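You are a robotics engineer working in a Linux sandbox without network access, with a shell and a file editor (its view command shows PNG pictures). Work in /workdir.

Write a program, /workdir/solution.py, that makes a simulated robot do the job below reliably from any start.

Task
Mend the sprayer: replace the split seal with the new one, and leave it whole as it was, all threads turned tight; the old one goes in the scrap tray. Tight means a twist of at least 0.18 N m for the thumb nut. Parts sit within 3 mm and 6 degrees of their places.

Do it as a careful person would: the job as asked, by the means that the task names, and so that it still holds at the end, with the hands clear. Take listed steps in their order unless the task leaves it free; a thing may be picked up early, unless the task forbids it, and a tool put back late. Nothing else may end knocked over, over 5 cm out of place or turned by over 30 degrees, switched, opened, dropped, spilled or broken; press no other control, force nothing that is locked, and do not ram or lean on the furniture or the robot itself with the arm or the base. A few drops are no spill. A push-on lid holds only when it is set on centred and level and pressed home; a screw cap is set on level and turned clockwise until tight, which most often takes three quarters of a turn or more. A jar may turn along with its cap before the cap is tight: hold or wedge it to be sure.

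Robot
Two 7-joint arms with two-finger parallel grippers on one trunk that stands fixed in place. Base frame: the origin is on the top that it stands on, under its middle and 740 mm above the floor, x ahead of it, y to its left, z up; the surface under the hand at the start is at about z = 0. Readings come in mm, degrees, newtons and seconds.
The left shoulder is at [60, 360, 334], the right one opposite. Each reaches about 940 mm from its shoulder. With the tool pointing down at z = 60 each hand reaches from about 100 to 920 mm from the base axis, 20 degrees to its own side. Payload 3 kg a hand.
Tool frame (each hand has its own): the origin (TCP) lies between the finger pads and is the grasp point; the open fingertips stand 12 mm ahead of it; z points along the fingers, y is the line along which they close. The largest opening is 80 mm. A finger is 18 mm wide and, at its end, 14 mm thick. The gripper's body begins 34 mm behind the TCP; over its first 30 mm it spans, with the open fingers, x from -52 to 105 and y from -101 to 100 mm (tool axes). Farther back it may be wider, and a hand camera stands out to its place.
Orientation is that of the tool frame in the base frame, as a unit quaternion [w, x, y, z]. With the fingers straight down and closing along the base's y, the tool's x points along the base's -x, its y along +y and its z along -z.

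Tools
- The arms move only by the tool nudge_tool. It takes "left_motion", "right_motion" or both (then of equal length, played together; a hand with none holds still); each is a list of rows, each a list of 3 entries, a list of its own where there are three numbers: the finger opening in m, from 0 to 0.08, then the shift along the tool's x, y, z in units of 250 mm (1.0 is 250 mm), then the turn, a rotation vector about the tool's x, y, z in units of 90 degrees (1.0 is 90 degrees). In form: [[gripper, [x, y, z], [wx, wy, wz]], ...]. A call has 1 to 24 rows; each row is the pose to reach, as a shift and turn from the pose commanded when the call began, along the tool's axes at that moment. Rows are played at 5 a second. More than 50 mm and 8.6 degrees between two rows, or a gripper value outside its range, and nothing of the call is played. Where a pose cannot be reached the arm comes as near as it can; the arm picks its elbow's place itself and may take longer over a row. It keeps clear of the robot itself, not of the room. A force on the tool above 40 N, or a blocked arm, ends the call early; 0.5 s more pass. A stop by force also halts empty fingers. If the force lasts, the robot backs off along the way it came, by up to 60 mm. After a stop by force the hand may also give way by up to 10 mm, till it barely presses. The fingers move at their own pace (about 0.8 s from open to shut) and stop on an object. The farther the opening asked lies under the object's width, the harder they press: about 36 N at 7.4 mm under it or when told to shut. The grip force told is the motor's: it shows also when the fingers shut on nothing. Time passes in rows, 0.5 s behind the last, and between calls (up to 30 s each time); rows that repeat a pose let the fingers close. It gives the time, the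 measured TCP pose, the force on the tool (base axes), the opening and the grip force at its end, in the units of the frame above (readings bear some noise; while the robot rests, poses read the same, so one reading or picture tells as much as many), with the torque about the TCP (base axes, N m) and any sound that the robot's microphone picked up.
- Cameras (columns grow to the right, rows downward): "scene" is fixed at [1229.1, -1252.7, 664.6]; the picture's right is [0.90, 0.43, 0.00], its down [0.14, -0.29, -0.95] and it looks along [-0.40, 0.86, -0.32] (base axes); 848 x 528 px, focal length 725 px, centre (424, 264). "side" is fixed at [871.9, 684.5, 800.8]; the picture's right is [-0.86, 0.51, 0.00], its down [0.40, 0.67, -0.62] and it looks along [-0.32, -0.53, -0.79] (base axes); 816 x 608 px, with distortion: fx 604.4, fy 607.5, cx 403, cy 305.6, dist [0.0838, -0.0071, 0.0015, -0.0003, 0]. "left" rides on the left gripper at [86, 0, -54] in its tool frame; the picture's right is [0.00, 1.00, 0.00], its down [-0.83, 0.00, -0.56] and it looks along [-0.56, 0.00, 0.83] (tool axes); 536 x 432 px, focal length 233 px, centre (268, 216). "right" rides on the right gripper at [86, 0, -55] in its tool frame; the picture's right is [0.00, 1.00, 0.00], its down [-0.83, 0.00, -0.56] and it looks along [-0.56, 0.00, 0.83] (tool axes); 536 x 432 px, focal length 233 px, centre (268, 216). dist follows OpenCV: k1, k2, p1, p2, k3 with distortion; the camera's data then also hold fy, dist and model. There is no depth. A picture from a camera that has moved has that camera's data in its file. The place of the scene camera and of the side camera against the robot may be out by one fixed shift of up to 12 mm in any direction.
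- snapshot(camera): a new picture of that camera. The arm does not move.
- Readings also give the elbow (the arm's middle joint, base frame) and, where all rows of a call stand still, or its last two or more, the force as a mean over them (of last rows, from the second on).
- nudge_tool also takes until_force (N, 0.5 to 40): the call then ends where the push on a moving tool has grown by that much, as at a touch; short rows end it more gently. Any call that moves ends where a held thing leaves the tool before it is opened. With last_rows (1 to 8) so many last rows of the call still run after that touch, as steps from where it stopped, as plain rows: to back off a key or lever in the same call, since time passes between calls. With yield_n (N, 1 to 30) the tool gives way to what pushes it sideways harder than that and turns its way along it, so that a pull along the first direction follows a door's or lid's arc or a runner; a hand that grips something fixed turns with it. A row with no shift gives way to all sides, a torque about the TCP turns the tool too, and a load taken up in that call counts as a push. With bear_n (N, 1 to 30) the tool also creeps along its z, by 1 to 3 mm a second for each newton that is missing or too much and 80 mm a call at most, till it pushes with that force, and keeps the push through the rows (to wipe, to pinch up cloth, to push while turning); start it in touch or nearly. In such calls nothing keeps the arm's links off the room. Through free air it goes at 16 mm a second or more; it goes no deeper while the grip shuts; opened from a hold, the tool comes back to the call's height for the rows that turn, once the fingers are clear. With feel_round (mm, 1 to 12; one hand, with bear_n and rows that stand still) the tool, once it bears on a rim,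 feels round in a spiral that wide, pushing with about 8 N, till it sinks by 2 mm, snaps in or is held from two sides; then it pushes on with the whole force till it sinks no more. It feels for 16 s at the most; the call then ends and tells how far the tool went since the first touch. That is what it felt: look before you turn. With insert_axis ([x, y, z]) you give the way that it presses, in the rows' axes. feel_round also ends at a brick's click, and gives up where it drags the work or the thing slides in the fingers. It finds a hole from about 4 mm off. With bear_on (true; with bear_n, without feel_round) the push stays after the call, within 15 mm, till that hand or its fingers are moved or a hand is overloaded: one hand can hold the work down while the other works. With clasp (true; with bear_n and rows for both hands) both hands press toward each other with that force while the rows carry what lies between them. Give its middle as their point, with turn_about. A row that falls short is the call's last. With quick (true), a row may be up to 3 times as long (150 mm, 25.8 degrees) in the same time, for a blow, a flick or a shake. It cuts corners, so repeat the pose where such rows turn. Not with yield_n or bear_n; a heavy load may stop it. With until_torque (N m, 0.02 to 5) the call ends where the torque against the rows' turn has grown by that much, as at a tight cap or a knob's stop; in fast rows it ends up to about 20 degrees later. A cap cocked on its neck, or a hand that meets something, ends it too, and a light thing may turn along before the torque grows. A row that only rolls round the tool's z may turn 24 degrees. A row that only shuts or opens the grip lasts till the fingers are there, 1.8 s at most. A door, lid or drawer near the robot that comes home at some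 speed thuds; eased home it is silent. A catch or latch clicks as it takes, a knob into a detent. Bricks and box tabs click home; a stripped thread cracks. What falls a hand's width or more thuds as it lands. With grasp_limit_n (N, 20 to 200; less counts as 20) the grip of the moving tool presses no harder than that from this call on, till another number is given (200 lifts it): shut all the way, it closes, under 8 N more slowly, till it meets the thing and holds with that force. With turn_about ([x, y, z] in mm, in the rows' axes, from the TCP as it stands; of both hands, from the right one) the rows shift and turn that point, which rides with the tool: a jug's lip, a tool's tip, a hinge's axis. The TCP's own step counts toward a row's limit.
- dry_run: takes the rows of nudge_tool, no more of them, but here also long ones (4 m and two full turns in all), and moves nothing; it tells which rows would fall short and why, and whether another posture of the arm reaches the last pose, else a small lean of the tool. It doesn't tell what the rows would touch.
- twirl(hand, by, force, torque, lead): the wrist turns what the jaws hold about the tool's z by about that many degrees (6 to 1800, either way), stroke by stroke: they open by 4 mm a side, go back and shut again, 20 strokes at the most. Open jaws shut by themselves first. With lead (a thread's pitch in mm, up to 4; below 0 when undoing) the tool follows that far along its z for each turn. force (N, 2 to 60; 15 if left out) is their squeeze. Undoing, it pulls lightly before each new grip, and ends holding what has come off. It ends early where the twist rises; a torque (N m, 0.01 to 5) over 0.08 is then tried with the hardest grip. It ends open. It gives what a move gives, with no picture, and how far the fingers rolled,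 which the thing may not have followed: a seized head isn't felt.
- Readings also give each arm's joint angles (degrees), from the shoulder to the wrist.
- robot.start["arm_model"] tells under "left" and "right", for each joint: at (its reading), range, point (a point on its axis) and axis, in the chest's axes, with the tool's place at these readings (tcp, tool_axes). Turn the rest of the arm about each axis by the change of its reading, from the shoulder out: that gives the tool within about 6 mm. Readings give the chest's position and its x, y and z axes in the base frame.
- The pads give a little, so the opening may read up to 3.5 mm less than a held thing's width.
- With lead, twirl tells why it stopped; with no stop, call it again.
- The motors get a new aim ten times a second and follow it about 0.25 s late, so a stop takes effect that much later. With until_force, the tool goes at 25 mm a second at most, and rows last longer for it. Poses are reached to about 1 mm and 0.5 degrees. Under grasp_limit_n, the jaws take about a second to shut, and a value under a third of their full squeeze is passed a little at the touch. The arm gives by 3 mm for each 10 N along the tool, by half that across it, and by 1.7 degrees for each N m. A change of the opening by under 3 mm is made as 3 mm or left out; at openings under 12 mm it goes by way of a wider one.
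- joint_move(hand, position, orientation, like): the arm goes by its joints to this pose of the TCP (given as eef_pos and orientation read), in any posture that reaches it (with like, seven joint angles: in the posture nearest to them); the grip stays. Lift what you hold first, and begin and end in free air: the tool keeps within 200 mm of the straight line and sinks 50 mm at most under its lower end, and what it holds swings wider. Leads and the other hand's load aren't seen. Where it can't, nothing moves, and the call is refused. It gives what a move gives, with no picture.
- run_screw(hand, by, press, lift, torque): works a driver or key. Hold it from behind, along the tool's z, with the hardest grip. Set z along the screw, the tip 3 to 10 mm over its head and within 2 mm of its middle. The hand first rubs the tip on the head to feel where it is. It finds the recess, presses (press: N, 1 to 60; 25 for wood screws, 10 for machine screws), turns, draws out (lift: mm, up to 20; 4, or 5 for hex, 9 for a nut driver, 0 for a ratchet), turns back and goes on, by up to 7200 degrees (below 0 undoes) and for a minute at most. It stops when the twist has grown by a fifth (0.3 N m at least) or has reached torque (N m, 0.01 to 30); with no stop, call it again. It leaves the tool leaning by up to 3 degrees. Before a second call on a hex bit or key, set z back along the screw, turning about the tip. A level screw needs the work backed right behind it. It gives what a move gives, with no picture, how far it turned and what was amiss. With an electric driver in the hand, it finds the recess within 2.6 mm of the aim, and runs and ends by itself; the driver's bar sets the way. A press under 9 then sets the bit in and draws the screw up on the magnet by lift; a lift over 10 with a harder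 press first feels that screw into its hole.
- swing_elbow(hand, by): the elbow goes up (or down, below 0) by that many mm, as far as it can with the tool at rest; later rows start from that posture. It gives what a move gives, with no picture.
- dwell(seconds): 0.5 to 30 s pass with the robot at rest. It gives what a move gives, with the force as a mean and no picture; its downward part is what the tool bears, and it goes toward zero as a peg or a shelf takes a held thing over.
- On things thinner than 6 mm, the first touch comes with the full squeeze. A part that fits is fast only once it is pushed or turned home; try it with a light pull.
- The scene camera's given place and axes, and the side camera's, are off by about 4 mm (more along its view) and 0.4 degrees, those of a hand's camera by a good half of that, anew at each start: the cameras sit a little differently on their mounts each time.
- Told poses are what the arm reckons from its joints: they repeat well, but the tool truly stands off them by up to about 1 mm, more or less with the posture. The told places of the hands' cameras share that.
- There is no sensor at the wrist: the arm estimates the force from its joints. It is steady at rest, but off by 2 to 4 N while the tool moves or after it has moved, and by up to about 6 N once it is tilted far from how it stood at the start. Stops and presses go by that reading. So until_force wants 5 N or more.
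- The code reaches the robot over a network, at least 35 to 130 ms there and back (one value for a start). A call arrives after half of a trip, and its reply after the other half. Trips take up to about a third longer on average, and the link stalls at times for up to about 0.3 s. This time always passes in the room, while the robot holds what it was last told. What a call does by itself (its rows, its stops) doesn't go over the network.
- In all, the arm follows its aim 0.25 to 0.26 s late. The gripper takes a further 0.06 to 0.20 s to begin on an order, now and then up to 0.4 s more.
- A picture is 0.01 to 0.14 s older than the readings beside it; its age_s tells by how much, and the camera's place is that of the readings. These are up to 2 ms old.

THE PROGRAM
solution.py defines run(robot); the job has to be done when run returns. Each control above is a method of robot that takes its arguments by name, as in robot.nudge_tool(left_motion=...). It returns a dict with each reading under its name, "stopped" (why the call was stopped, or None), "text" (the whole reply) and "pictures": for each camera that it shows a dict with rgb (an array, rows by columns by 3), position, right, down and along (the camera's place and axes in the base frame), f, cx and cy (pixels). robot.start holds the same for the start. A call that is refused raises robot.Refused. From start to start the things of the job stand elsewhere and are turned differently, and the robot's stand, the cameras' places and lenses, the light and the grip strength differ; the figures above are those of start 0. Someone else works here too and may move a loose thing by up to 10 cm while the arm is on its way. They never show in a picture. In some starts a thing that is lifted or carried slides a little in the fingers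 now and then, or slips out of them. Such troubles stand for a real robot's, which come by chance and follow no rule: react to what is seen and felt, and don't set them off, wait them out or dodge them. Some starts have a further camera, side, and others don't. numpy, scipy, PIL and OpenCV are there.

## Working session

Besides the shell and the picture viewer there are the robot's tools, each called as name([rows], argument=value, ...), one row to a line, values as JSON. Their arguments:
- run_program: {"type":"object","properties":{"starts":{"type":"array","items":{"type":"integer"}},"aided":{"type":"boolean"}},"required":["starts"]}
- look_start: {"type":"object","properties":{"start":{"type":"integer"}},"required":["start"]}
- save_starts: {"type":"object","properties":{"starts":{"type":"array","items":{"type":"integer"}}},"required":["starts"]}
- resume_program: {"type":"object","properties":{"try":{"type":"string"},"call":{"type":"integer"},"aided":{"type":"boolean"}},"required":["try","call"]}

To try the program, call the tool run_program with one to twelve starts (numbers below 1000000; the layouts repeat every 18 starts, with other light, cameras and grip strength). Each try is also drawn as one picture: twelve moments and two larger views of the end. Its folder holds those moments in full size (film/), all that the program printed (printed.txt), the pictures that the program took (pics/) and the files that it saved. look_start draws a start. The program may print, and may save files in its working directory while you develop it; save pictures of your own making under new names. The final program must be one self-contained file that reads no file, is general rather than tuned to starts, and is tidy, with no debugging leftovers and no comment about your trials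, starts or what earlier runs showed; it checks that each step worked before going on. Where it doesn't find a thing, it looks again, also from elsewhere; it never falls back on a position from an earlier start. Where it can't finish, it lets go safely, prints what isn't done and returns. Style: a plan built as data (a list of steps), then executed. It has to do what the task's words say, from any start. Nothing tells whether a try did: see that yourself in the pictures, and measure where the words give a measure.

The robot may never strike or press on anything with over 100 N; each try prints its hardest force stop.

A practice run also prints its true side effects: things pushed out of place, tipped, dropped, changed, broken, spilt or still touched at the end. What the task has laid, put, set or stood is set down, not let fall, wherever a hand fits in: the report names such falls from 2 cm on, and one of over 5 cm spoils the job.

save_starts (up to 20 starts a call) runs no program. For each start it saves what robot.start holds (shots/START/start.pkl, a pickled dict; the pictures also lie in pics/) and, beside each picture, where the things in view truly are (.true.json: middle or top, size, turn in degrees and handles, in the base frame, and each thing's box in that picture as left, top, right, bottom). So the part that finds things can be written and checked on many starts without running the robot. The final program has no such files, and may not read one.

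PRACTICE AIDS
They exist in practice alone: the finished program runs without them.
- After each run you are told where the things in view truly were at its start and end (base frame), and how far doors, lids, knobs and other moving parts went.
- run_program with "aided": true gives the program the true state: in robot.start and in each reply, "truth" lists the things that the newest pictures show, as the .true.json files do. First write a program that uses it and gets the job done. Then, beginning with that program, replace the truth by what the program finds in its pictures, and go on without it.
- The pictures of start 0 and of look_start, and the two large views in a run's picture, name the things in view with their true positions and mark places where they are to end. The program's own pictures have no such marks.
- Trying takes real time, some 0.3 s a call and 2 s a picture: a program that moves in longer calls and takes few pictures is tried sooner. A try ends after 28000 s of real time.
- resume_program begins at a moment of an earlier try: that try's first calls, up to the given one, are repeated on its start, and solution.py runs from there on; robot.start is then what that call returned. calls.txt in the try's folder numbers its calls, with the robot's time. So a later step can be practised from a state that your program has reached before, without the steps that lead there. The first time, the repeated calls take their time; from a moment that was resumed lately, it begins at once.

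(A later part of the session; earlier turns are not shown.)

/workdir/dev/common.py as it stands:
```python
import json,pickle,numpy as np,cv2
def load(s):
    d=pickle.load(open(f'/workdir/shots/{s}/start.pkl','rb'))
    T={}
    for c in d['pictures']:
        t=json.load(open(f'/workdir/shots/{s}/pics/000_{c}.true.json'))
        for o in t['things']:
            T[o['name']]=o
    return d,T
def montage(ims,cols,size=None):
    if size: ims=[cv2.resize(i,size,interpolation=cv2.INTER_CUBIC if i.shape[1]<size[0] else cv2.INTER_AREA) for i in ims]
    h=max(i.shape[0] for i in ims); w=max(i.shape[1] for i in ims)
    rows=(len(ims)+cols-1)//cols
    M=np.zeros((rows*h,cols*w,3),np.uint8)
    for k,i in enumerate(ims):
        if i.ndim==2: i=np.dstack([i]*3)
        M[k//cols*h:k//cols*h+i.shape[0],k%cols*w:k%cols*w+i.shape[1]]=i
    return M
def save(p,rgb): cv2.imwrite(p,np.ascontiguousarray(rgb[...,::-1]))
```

View /workdir/out/scenes.png

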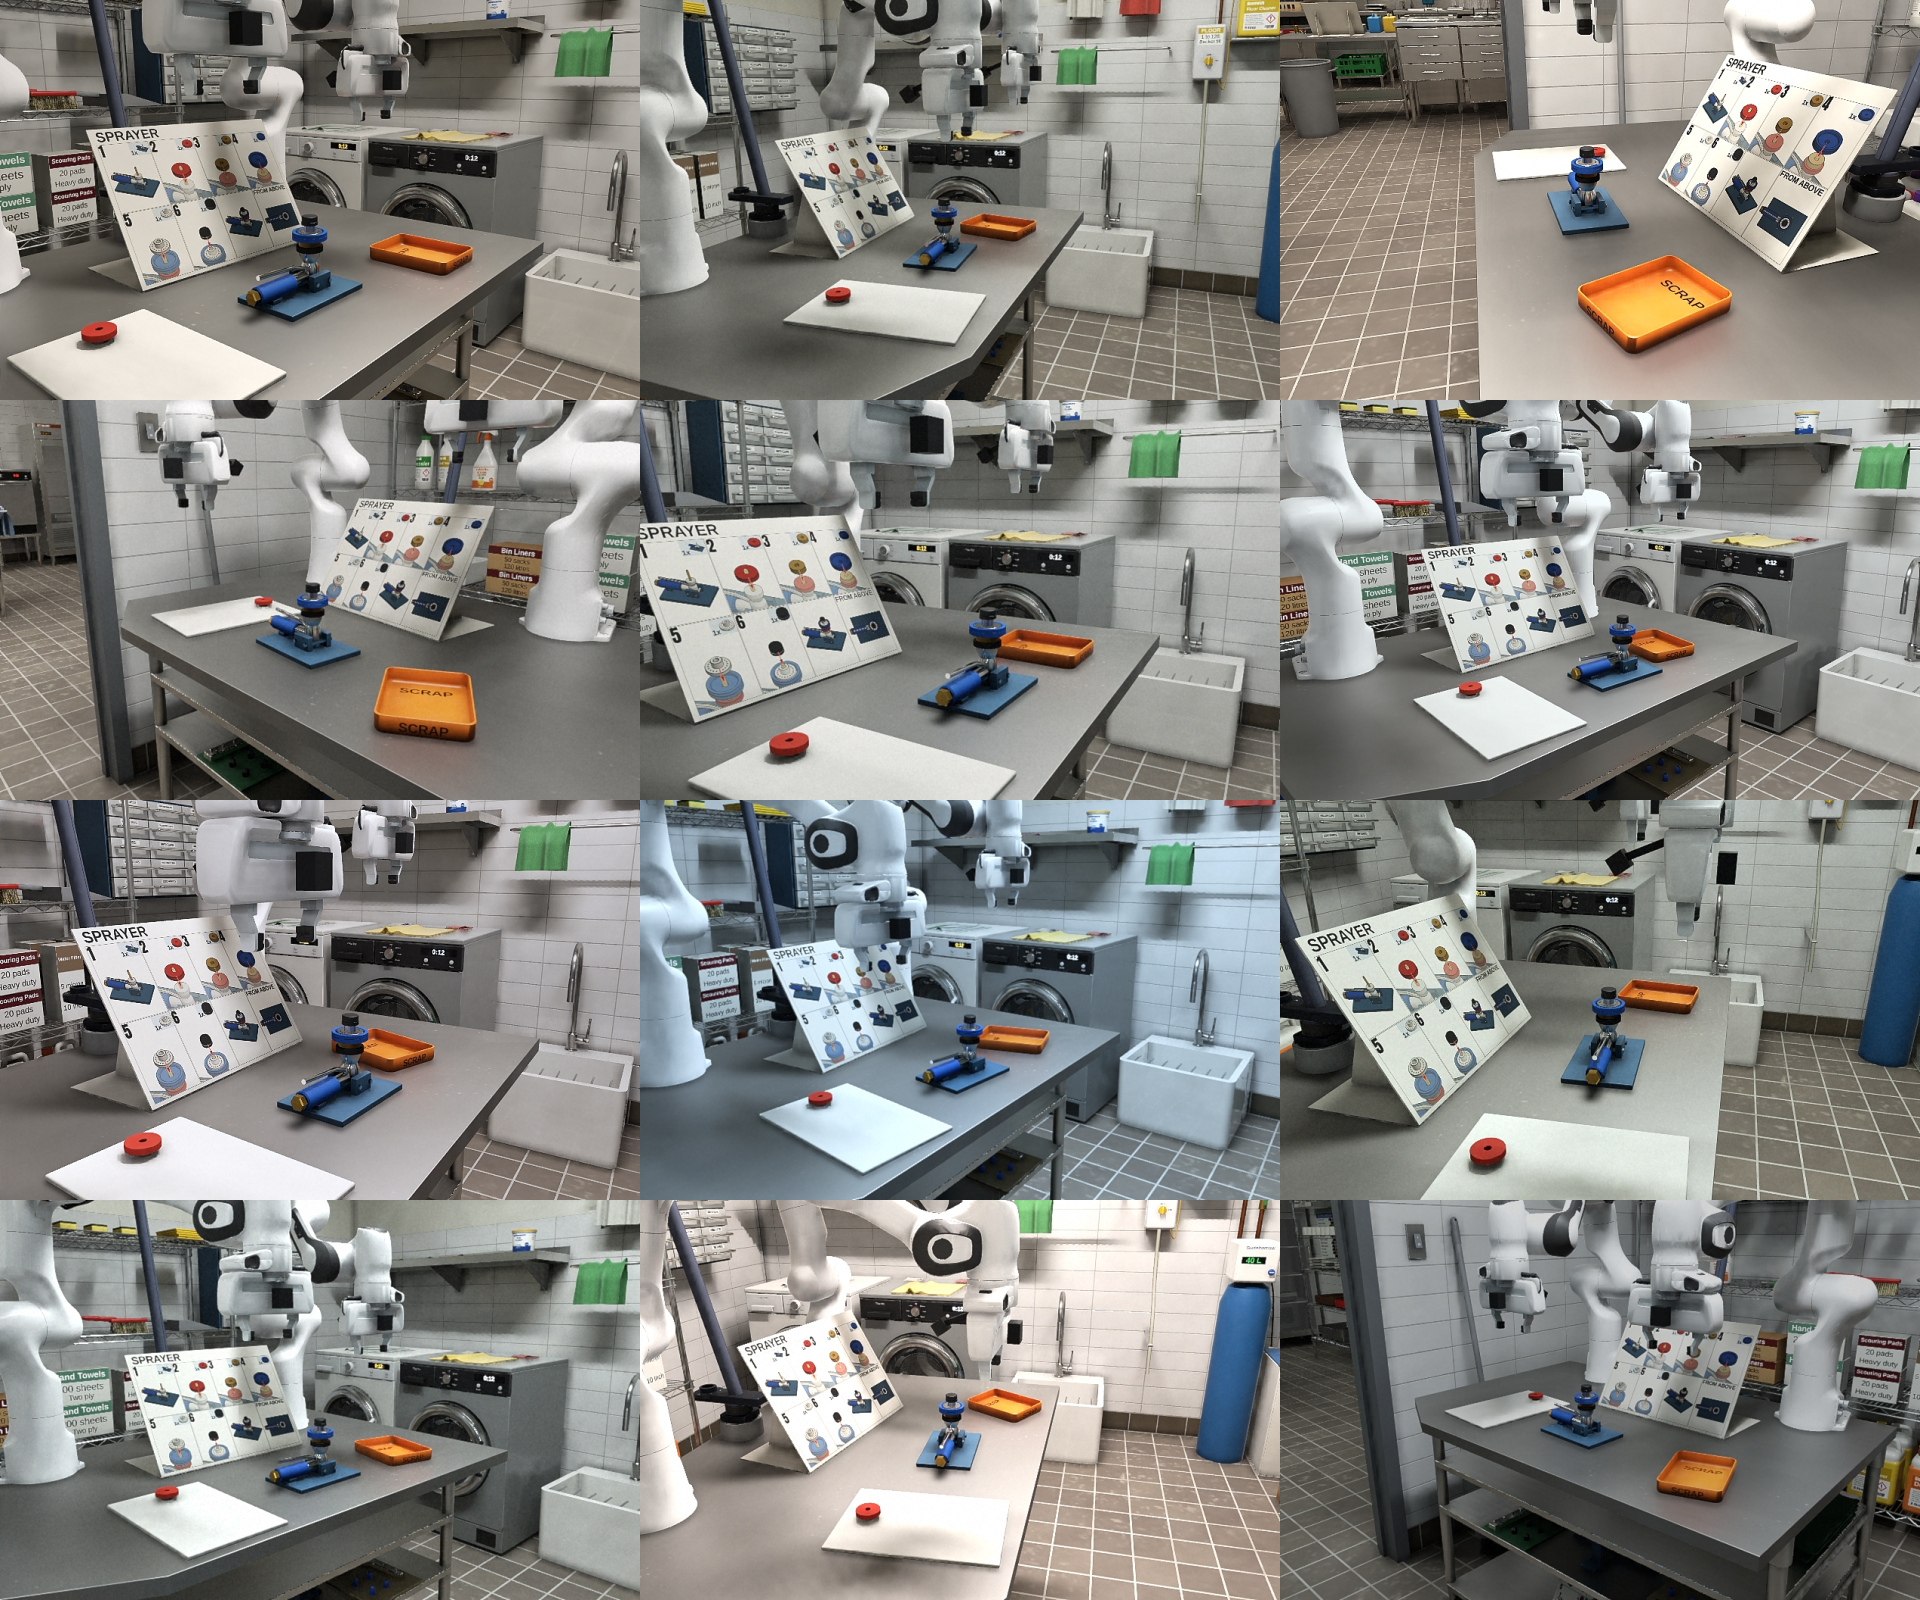

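```bash
cd /workdir/dev; python3 -c "
from common import *
d,T=load(5)
im=d['pictures']['scene']['rgb']
save('../out/leaf.png',cv2.resize(im[140:440,0:370],None,fx=4,fy=4,interpolation=cv2.INTER_CUBIC))
ims=[]
for s in (5,1,9,7,4,3):
    d,T=load(s)
    t=json.load(open(f'/workdir/shots/{s}/pics/000_scene.true.json'))['things']
    b=[o['box'] for o in t if o['name']=='rubber bumper'][0]
    cx,cy=(b[0]+b[2])//2,(b[1]+b[3])//2
    ims.append(cv2.resize(d['pictures']['scene']['rgb'][cy-40:cy+110,cx-90:cx+60],None,fx=4,fy=4,interpolation=cv2.INTER_CUBIC))
save('../out/valves.png',montage(ims,3))
"
```

```text
(no output)
```

View /workdir/out/leaf.png

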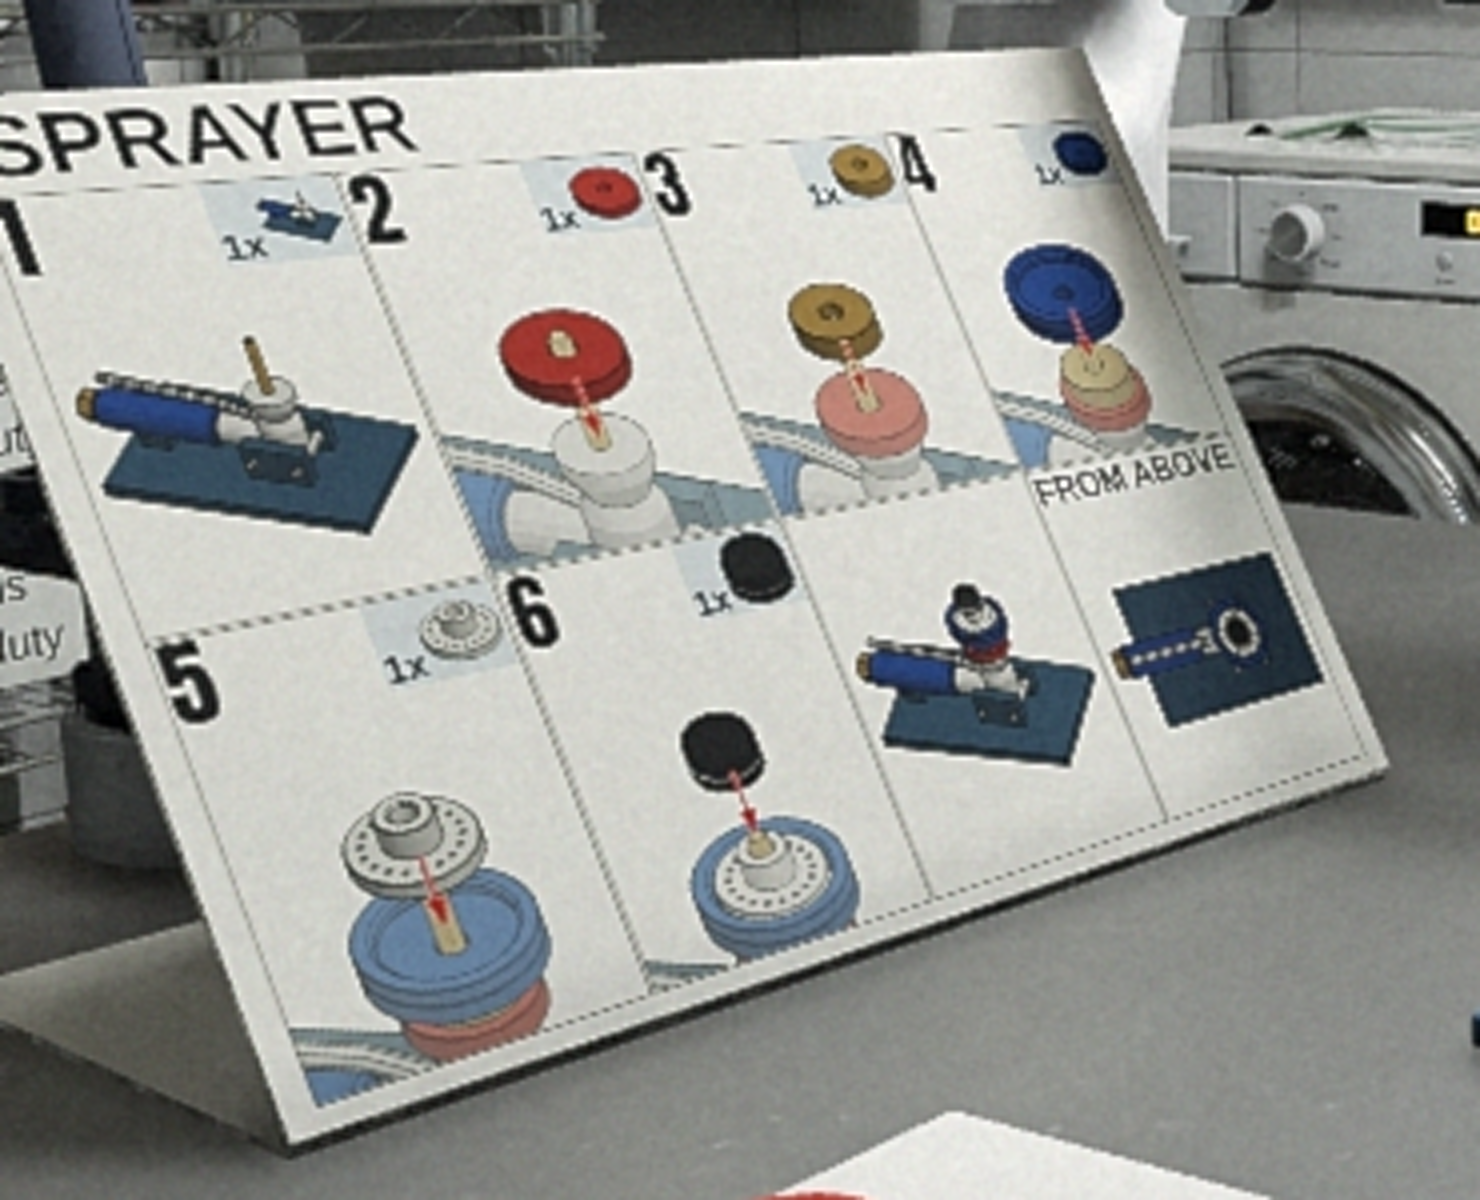

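View /workdir/out/valves.png

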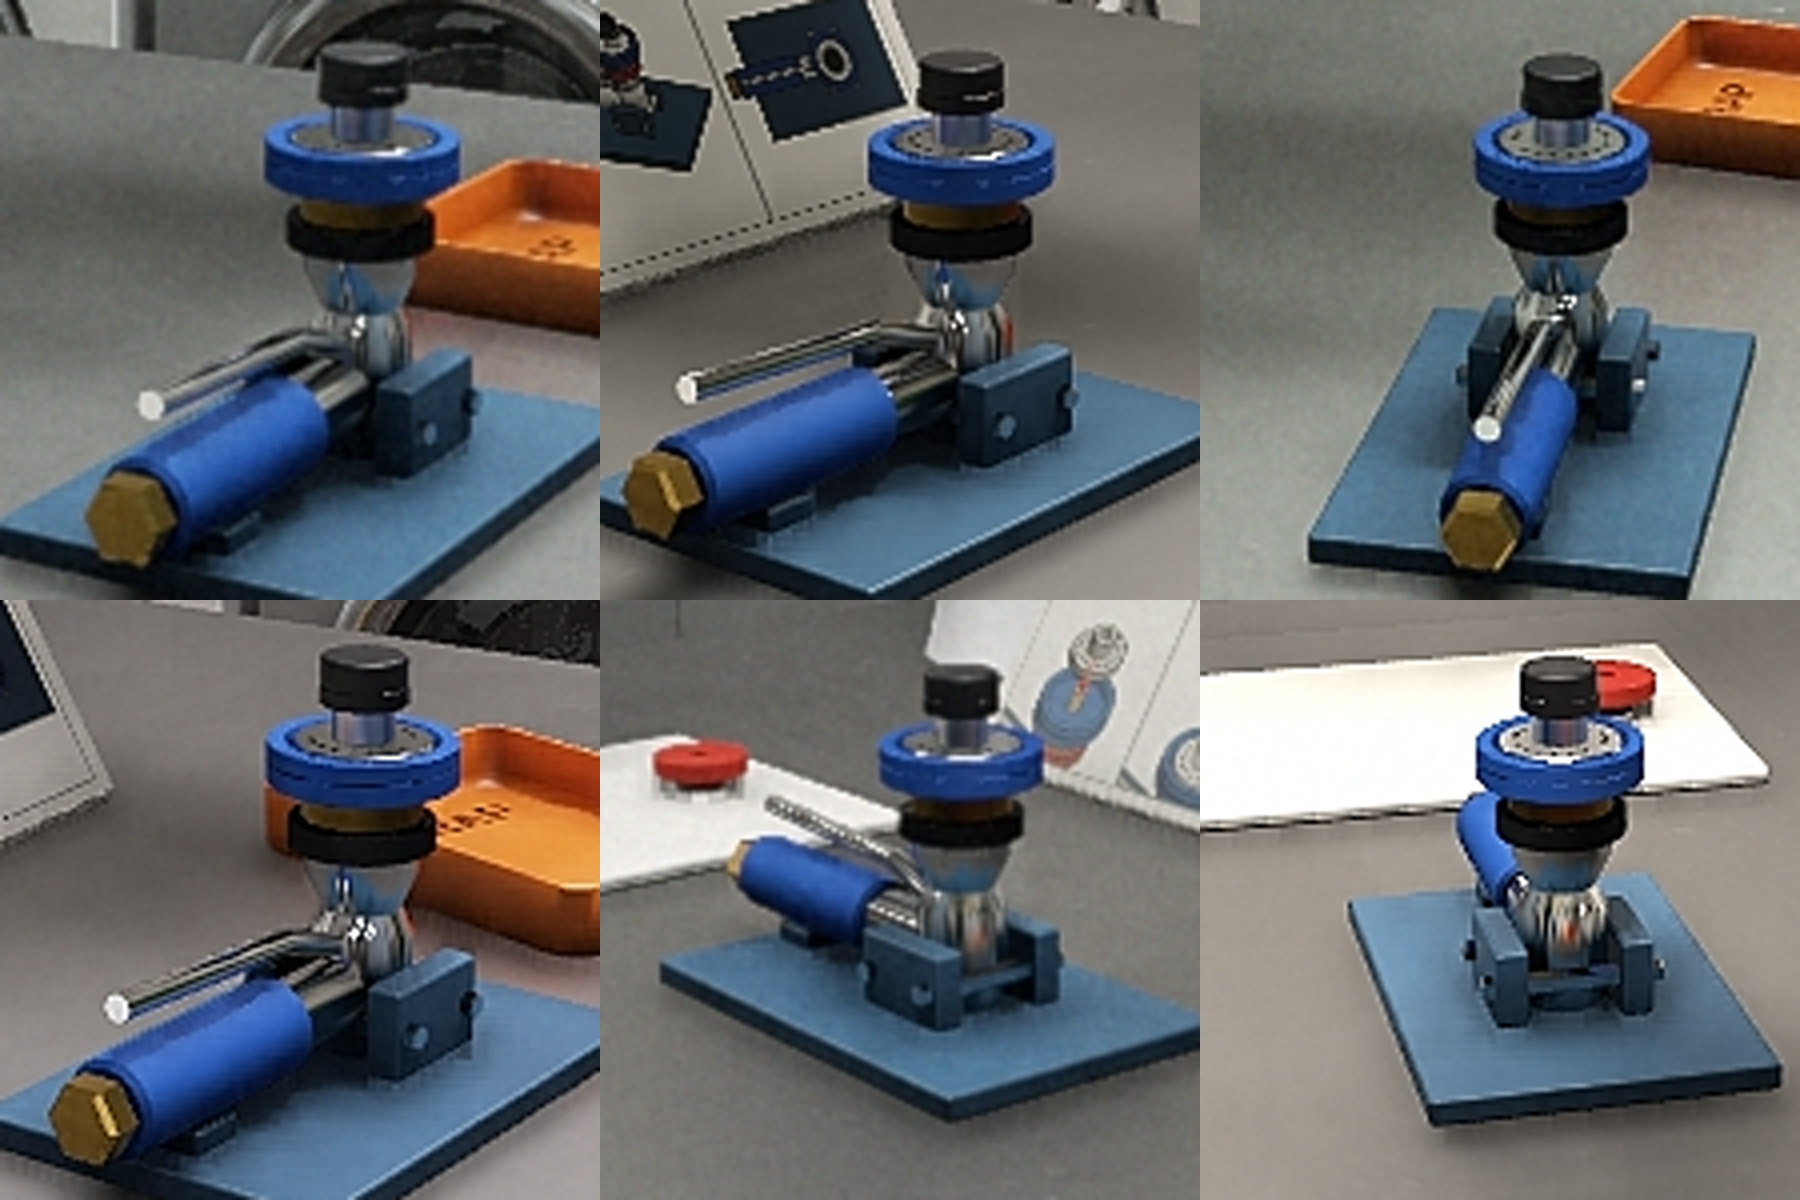

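```bash
cd /workdir; cat > dev/lib0.py <<'EOF'
import numpy as np, cv2, time, pickle
from scipy.spatial.transform import Rotation as Rot
def quat_R(q): return Rot.from_quat([q[1],q[2],q[3],q[0]]).as_matrix()
def down(yaw=0.0,pitch=0.0):
    return Rot.from_euler('z',yaw,degrees=True).as_matrix()@np.diag([-1.,1,-1])@Rot.from_euler('y',pitch,degrees=True).as_matrix()
class Arm:
    def __init__(s,robot,hand):
        s.r=robot; s.h=hand; s.take(robot.start); s.cp=s.p.copy(); s.cR=s.R.copy(); s.g=min(0.08,s.w/1000)
    def take(s,rep):
        s.rep=rep; h=s.h
        s.p=np.array(rep[h+'_eef_pos'],float); s.R=quat_R(rep[h+'_orientation']); s.w=rep[h+'_gripper_width']; s.F=np.array(rep[h+'_wrist_force'],float)
        return rep
    def sync(s): s.cp=s.p.copy(); s.cR=s.R.copy()
    def go(s,p=None,R=None,g=None,step=40,hold=0,**kw):
        p=s.cp if p is None else np.array(p,float); R=s.cR if R is None else R
        if g is not None: s.g=g/1000
        while True:
            d=s.cR.T@(p-s.cp); rv=Rot.from_matrix(s.cR.T@R).as_rotvec(degrees=True)
            n=int(max(1,np.ceil(np.linalg.norm(d)/step),np.ceil(np.linalg.norm(rv)/8.4)))
            m=min(n,24-hold)
            rows=[[s.g,list(d*(i+1)/n/250),list(rv*(i+1)/n/90)] for i in range(m)]
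            rows+= [rows[-1]]*hold
            t=time.time()
            rep=s.take(s.r.nudge_tool(**{s.h+'_motion':rows},**kw))
            s.cp=s.cp+s.cR@d*m/n; s.cR=s.cR@Rot.from_rotvec(rv*m/n,degrees=True).as_matrix()
            print('go',np.round(s.cp,1),'->',s.p,'w',s.w,rep[s.h+'_gripper_force'],'F',s.F,'M',rep[s.h+'_moment'],'t',rep['time_s'],rep['stopped'],list(rep.get('pictures',{})),round(time.time()-t,1))
            if rep['stopped']: print(rep['text']); s.sync(); return rep
            if m==n: return rep
def truth(rep,name):
    t=rep['truth']; t=t['things'] if isinstance(t,dict) else t
    return [o for o in t if o['name']==name][0]
EOF
cat dev/lib0.py > solution.py; cat >> solution.py <<'EOF'
def run(robot):
    a=Arm(robot,'right')
    c=np.array(truth(robot.start,'thumb nut')['centre'])
    s=np.array(truth(robot.start,'new seal')['centre'])
    r=a.go([c[0],c[1],220],down(0)); print(r['text']); print(r.keys())
    r=a.go([c[0],c[1],160],down(0))
    r=a.go([c[0],c[1],130],down(0))
    r=robot.snapshot(camera='right'); print(r['text']); print(r.keys())
    r=a.go([c[0],c[1],105],down(0))
    r=a.go([c[0],c[1],200],down(0))
    r=a.go([s[0],s[1],200],down(0))
    r=a.go([s[0],s[1],60],down(0))
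    r=a.go([s[0],s[1],30],down(0))
    r=a.go([s[0],s[1],200],down(0))
EOF
```

```text
(no output)
```

run_program(starts=[1], aided=true)

```text
start 1: the program ran to its end; ended at 14 s after 10 calls; force stops 0; side effects: none; picture: runs/002_start1/film.png
truly, at the start (base frame, mm): spray valve middle [528.0, -46.0, 63.0], turned 90.0 degrees; new seal middle [430.0, -336.0, 21.0], turned 90.0 degrees; brass diffuser middle [528.0, -13.0, 89.0], turned 90.0 degrees; rubber bumper middle [528.0, -13.0, 101.0], turned 90.0 degrees; spray face middle [528.0, -13.0, 110.0], turned 90.0 degrees; thumb nut middle [528.0, -13.0, 126.0], turned 90.0 degrees; split seal middle [528.0, -13.0, 80.0], turned 90.0 degrees; spray scrap top [588.0, 260.0, 4.0], turned 90.0 degrees; scrap tray middle [588.0, 260.0, 14.0], turned 90.0 degrees; white parts board middle [530.0, -337.0, 8.0], turned 90.0 degrees; sprayer leaflet middle [223.0, 22.0, 133.0], turned 88.0 degrees
truly, at the end (base frame, mm): spray valve middle [528.0, -46.0, 63.0], turned 90.0 degrees; new seal middle [430.0, -336.0, 21.0], turned 90.0 degrees; brass diffuser middle [528.0, -13.0, 89.0], turned 90.0 degrees; rubber bumper middle [528.0, -13.0, 101.0], turned 90.0 degrees; spray face middle [528.0, -13.0, 110.0], turned 90.0 degrees; thumb nut middle [528.0, -13.0, 126.0], turned 90.0 degrees; split seal middle [528.0, -13.0, 80.0], turned 90.0 degrees; spray scrap top [588.0, 260.0, 4.0], turned 90.0 degrees; white parts board middle [530.0, -337.0, 8.0], turned 90.0 degrees; scrap tray middle [588.0, 260.0, 14.0], turned 90.0 degrees; sprayer leaflet middle [223.0, 22.0, 133.0], turned 88.0 degrees
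go [528. -13. 220.] -> [528.3 -13.5 221.2] w 80.1 0.0 F [-0.2  0.5 -1.3] M [-0.2, -0.11, 0.13] t 2.9 None [] 2.3
time_s: 2.9
left_eef_pos: [492.3, 224.2, 287.6]
left_orientation: [0.0, 0.0, 1.0, 0.0]
left_wrist_force: [-0.1, 0.2, 0.2]
left_moment: [-0.04, -0.02, 0.01]
left_gripper_width: 80.1
left_gripper_force: 0.1
left_joint angles: [0.0, -13.6, 17.0, 140.1, 4.9, 53.1, 13.6]
left_elbow: [62.0, 336.0, 659.9]
right_eef_pos: [528.3, -13.5, 221.2]
right_orientation: [0.0, 0.0, 1.0, 0.0]
right_wrist_force: [-0.2, 0.5, -1.3]
right_moment: [-0.2, -0.11, 0.13]
right_gripper_width: 80.1
right_gripper_force: 0.0
right_joint angles: [21.5, 13.9, 15.5, 118.4, -4.9, 48.4, 39.8]
right_elbow: [194.1, -283.0, 621.9]
right joints allow a turn about the tool's z of: [80.0, -280.0]
chest position: [0.0, -0.1, 334.0]
chest axes: [[1.0, 0.0, 0.0], [0.0, 1.0, 0.0], [0.0, 0.0, 1.0]]
dict_keys(['stopped', 'text', 'time_s', 'left_eef_pos', 'left_orientation', 'left_wrist_force', 'left_moment', 'left_gripper_width', 'left_gripper_force', 'left_joint angles', 'left_elbow', 'right_eef_pos', 'right_orientation', 'right_wrist_force', 'right_moment', 'right_gripper_width', 'right_gripper_force', 'right_joint angles', 'right_elbow', "right joints allow a turn about the tool's z of", 'chest position', 'chest axes', 'truth', 'pictures'])
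go [528. -13. 160.] -> [528.1 -14.3 160. ] w 80.1 0.0 F [ 0.3 -0.3 -1.3] M [-0.15, 0.12, 0.18] t 3.9 None [] 0.9
go [528. -13. 130.] -> [527.7 -12.9 130. ] w 80.1 0.0 F [-0.2  0.1  0.1] M [-0.16, 0.09, -0.15] t 5.4 None [] 0.9
taken
dict_keys(['stopped', 'text', 'taken', 'truth', 'pictures'])
go [528. -13. 105.] -> [527.6 -12.7 105.2] w 80.1 0.1 F [ 1.5  0.1 -1.7] M [-0.11, 0.28, 0.08] t 6.3 None [] 0.7
go [528. -13. 200.] -> [527.6 -13.2 200.3] w 80.1 0.1 F [ 0.7  0.2 -1.6] M [-0.07, -0.02, 0.18] t 7.5 None [] 0.7
go [ 430. -336.  200.] -> [ 429.1 -336.2  200.2] w 80.1 0.1 F [ 0.5 -0.9 -1.8] M [0.04, 0.16, 0.01] t 9.9 None [] 1.4
go [ 430. -336.   60.] -> [ 429.9 -335.4   61. ] w 80.1 0.2 F [ 1.8 -0.4 -1. ] M [-0.07, -0.05, 0.16] t 11.3 None [] 1.2
go [ 430. -336.   30.] -> [ 429.8 -335.9   30.8] w 80.1 0.0 F [-0.2  0.2 -0.6] M [-0.14, 0.07, 0.05] t 12.1 None [] 1.1
go [ 430. -336.  200.] -> [ 429.6 -336.1  200.8] w 80.1 0.1 F [-0.1  0.  -1.2] M [-0.06, 0.09, 0.0] t 13.8 None [] 1.4
```

```bash
cd /workdir; ls -R runs/002_start1 | head -40; cat runs/002_start1/calls.txt; cat dev/lib0.py > solution.py; cat >> solution.py <<'EOF'
def run(robot):
    a=Arm(robot,'right')
    c=np.array(truth(robot.start,'thumb nut')['centre'])
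    s=np.array(truth(robot.start,'new seal')['centre'])
    def snap():
        r=robot.snapshot(camera='right'); p=r['pictures']['right']; print({k:v for k,v in p.items() if k!='rgb'})
    r=a.go([c[0],c[1],220],down(0)); snap()
    r=a.go([c[0]+40,c[1],170],down(0)); snap()
    r=a.go([c[0],c[1],130],down(0)); snap()
    r=a.go([c[0],c[1],98],down(0)); snap()
    r=a.go([c[0],c[1],200],down(0))
    r=a.go([s[0],s[1],200],down(0)); snap()
    r=a.go([s[0],s[1],60],down(0)); snap()
    r=a.go([s[0],s[1],25],down(0)); snap()
    r=a.go([s[0],s[1],200],down(0))
    r=a.go(g=0,hold=6); snap()
    r=a.go(g=40,hold=6); snap()
EOF
```

```text
runs/002_start1:
calls.txt
film
film.png
pics
printed.txt
solution.py

runs/002_start1/film:
00_0s.png
01_0s.png
02_5s.png
03_5s.png
04_5s.png
05_5s.png
06_11s.png
07_11s.png
08_11s.png
09_11s.png
10_14s.png
11_14s.png

runs/002_start1/pics:
000_left.json
000_left.png
000_right.json
000_right.png
000_scene.json
000_scene.png
000_side.json
000_side.png
005_right.json
005_right.png
1 2.9 s nudge_tool
2 3.9 s nudge_tool
3 5.4 s nudge_tool
4 5.5 s snapshot
5 6.3 s nudge_tool
6 7.5 s nudge_tool
7 9.9 s nudge_tool
8 11.3 s nudge_tool
9 12.1 s nudge_tool
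10 13.8 s nudge_tool
```

run_program(starts=[1], aided=true)

```text
start 1: the program ran to its end; ended at 21 s after 20 calls; force stops 0; side effects: none; picture: runs/003_start1/film.png
truly, at the start (base frame, mm): spray valve middle [528.0, -46.0, 63.0], turned 90.0 degrees; new seal middle [430.0, -336.0, 21.0], turned 90.0 degrees; brass diffuser middle [528.0, -13.0, 89.0], turned 90.0 degrees; rubber bumper middle [528.0, -13.0, 101.0], turned 90.0 degrees; spray face middle [528.0, -13.0, 110.0], turned 90.0 degrees; thumb nut middle [528.0, -13.0, 126.0], turned 90.0 degrees; split seal middle [528.0, -13.0, 80.0], turned 90.0 degrees; spray scrap top [588.0, 260.0, 4.0], turned 90.0 degrees; scrap tray middle [588.0, 260.0, 14.0], turned 90.0 degrees; white parts board middle [530.0, -337.0, 8.0], turned 90.0 degrees; sprayer leaflet middle [223.0, 22.0, 133.0], turned 88.0 degrees
truly, at the end (base frame, mm): spray valve middle [528.0, -46.0, 63.0], turned 90.0 degrees; new seal middle [430.0, -336.0, 21.0], turned 90.0 degrees; brass diffuser middle [528.0, -13.0, 89.0], turned 90.0 degrees; rubber bumper middle [528.0, -13.0, 101.0], turned 90.0 degrees; spray face middle [528.0, -13.0, 110.0], turned 90.0 degrees; thumb nut middle [528.0, -13.0, 126.0], turned 90.0 degrees; split seal middle [528.0, -13.0, 80.0], turned 90.0 degrees; spray scrap top [588.0, 260.0, 4.0], turned 90.0 degrees; white parts board middle [530.0, -337.0, 8.0], turned 90.0 degrees; scrap tray middle [588.0, 260.0, 14.0], turned 90.0 degrees; sprayer leaflet middle [223.0, 22.0, 133.0], turned 88.0 degrees
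]), 'along': array([ 5.628e-01,  1.000e-04, -8.265e-01]), 'f': 233.3, 'cx': 268.0, 'cy': 216.0, 'age_s': 0.042}
go [528. -13.  98.] -> [527.7 -12.5  99.5] w 80.1 0.0 F [-0.2  1.2  1.8] M [-0.38, -0.16, 0.1] t 7.0 None [] 1.0
{'position': array([442.5, -12.6, 154.4]), 'right': array([4.e-04, 1.e+00, 2.e-04]), 'down': array([ 8.269e-01, -5.000e-04,  5.624e-01]), 'along': array([ 0.5624, -0.    , -0.8269]), 'f': 233.3, 'cx': 268.0, 'cy': 216.0, 'age_s': 0.027}
go [528. -13. 200.] -> [528.1 -12.5 199.9] w 80.1 0.1 F [ 1.8  0.9 -0.9] M [-0.34, 0.28, 0.06] t 9.1 None [] 1.9
go [ 430. -336.  200.] -> [ 429.9 -336.   199.9] w 80.1 0.1 F [ 0.2  1.  -1.1] M [-0.27, -0.05, 0.14] t 11.4 None [] 1.6
{'position': array([ 345.2, -335.9,  255. ]), 'right': array([2.0e-04, 1.0e+00, 1.9e-03]), 'down': array([ 0.8271, -0.0012,  0.5622]), 'along': array([ 0.5622,  0.0014, -0.8271]), 'f': 233.3, 'cx': 268.0, 'cy': 216.0, 'age_s': 0.04}
go [ 430. -336.   60.] -> [ 430.6 -335.8   60.3] w 80.1 0.0 F [ 1.2 -1.4  0.5] M [0.17, 0.16, 0.01] t 13.0 None [] 1.2
{'position': array([ 345.6, -335.8,  115.6]), 'right': array([-0.e+00,  1.e+00,  1.e-04]), 'down': array([ 0.828 , -0.    ,  0.5607]), 'along': array([ 5.607e-01,  1.000e-04, -8.280e-01]), 'f': 233.3, 'cx': 268.0, 'cy': 216.0, 'age_s': 0.02}
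go [ 430. -336.   25.] -> [ 429.4 -335.4   25.1] w 80.1 0.0 F [ 0.   0.  -1.1] M [-0.08, 0.08, 0.04] t 13.9 None [] 0.6
{'position': array([ 344.6, -335.4,   80.2]), 'right': array([4.e-04, 1.e+00, 5.e-04]), 'down': array([ 8.277e-01, -6.000e-04,  5.611e-01]), 'along': array([ 5.611e-01,  2.000e-04, -8.277e-01]), 'f': 233.3, 'cx': 268.0, 'cy': 216.0, 'age_s': 0.045}
go [ 430. -336.  200.] -> [ 429.4 -335.5  200.2] w 80.1 0.0 F [-0.6 -0.2 -0.6] M [-0.03, -0.1, 0.01] t 15.6 None [] 1.5
go [ 430. -336.  200.] -> [ 429.6 -335.7  200.2] w 0.0 27.4 F [-0.4 -0.1 -0.2] M [-0.05, -0.1, 0.01] t 18.6 None [] 1.9
{'position': array([ 345. , -335.6,  255.2]), 'right': array([1.e-03, 1.e+00, 1.e-04]), 'down': array([ 0.8272, -0.0009,  0.562 ]), 'along': array([ 5.620e-01, -3.000e-04, -8.272e-01]), 'f': 233.3, 'cx': 268.0, 'cy': 216.0, 'age_s': 0.021}
go [ 430. -336.  200.] -> [ 429.6 -335.7  200.1] w 39.9 0.0 F [-0.2  0.1 -0.2] M [-0.06, -0.08, 0.01] t 21.1 None [] 1.8
{'position': array([ 345. , -335.6,  255.2]), 'right': array([1.e-03, 1.e+00, 1.e-04]), 'down': array([ 0.8272, -0.001 ,  0.562 ]), 'along': array([ 5.620e-01, -4.000e-04, -8.272e-01]), 'f': 233.3, 'cx': 268.0, 'cy': 216.0, 'age_s': 0.037}
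```

```bash
cd /workdir; cat > dev/mont.py <<'EOF'
import sys,glob,cv2
sys.path.insert(0,'/workdir/dev')
from common import *
# usage: mont.py run_dir out cols scale [crop x0,y0,x1,y1] [indices]
d,out,cols,scale=sys.argv[1],sys.argv[2],int(sys.argv[3]),float(sys.argv[4])
crop=[int(v) for v in sys.argv[5].split(',')] if len(sys.argv)>5 and sys.argv[5]!='-' else None
fs=sorted(f for f in glob.glob(d+'/pics/*.png') if not f.split('/')[-1].startswith('000_'))
if len(sys.argv)>6:
    a=sys.argv[6]
    if ':' in a: i,j=a.split(':'); fs=fs[int(i or 0):int(j) if j else None]
    else: fs=[fs[int(i)] for i in a.split(',')]
ims=[]
for f in fs:
    im=cv2.imread(f)[...,::-1]
    if crop: im=im[crop[1]:crop[3],crop[0]:crop[2]]
    im=np.ascontiguousarray(cv2.resize(im,None,fx=scale,fy=scale,interpolation=cv2.INTER_CUBIC if scale>=1 else cv2.INTER_AREA))
    cv2.putText(im,f.split('/')[-1][:-4],(3,14),0,0.5,(255,255,0),1)
    ims.append(im)
save('/workdir/out/'+out,montage(ims,cols)); print(len(ims))
EOF
python3 dev/mont.py runs/003_start1 m.png 3 1.2
```

```text
9
```

View /workdir/out/m.png

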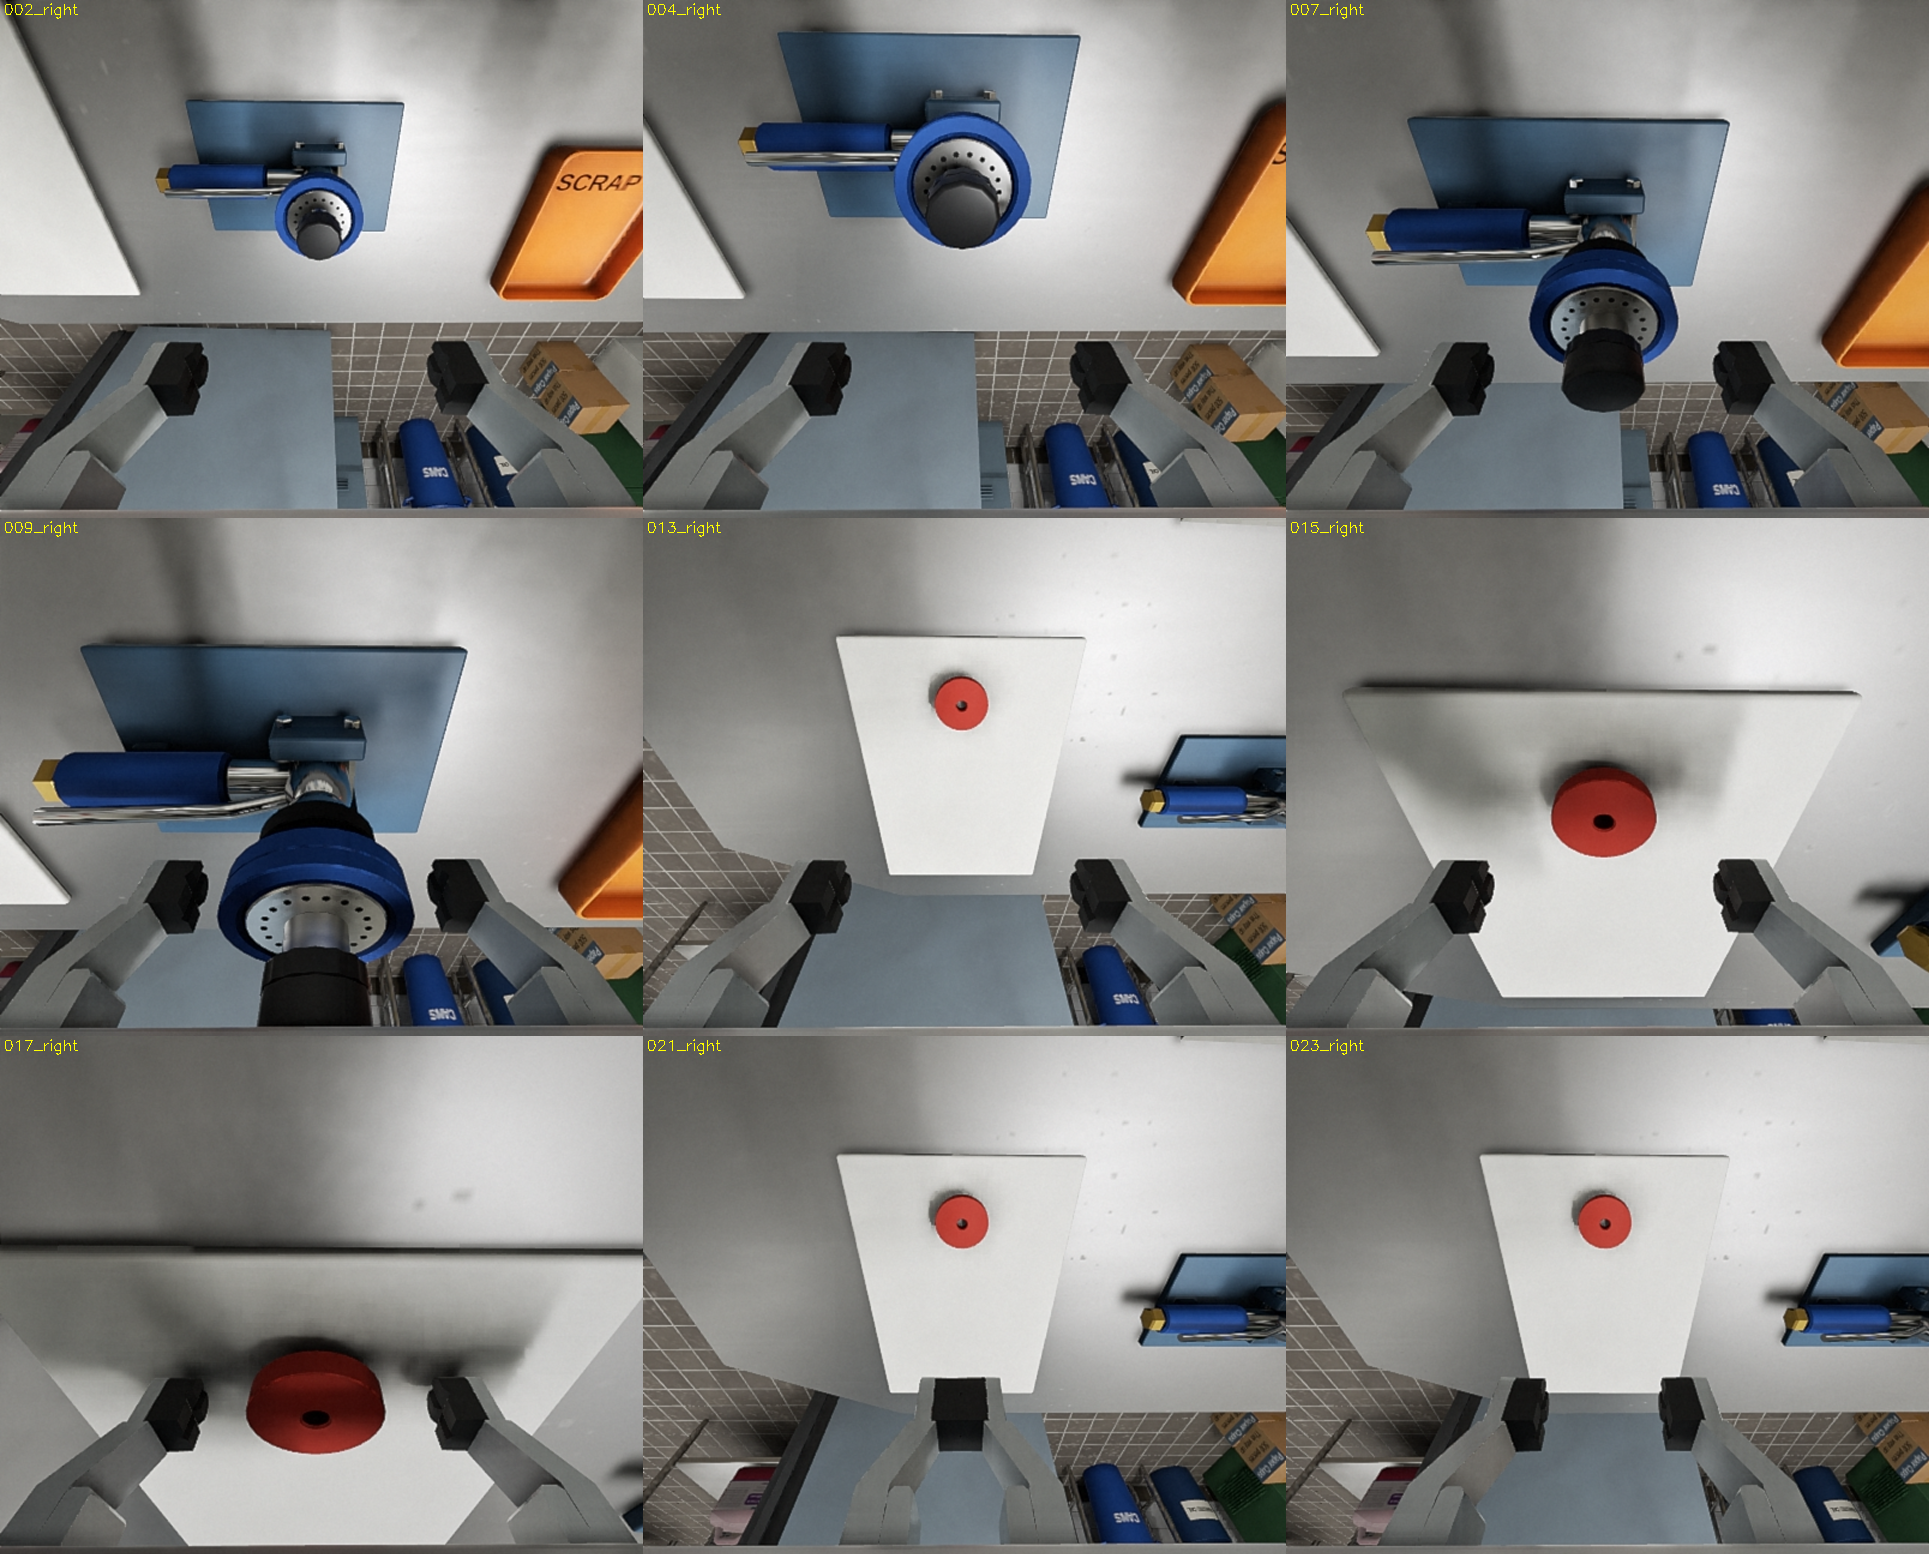

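```bash
cd /workdir; cat >> dev/lib0.py <<'EOF'
def brief(r,h='right'):
    keep=[l for l in r['text'].split('\n') if not l.startswith(('left' if h=='right' else 'right','chest',h+'_elbow'))]
    print('   |',' | '.join(keep))
def show(robot,names=None,cam='right'):
    r=robot.snapshot(camera=cam)
    if 'truth' in r:
        t=r['truth']; t=t['things'] if isinstance(t,dict) else t
        for o in t:
            if names is None or o['name'] in names: print('   truth',o['name'],o.get('centre'),o.get('yaw'),o.get('tilt'),o.get('foot_top_z'),{k:v for k,v in o.items() if k not in('name','centre','yaw','tilt','foot_top_z','size','box')})
    return r
EOF
cat dev/lib0.py > solution.py; cat >> solution.py <<'EOF'
def run(robot):
    a=Arm(robot,'right')
    c=np.array(truth(robot.start,'thumb nut')['centre'])
    r=a.go([c[0],c[1],200],down(0),g=45)
    r=a.go([c[0],c[1],129],hold=3)
    for i in range(8):
        r=a.take(robot.twirl(hand='right',by=-360,force=20,lead=-1.25)); brief(r); print([k for k in r if not k.startswith(('left','right','chest'))])
        show(robot,['thumb nut','spray valve','spray face'])
        if a.w<28: break
EOF
```

```text
(no output)
```

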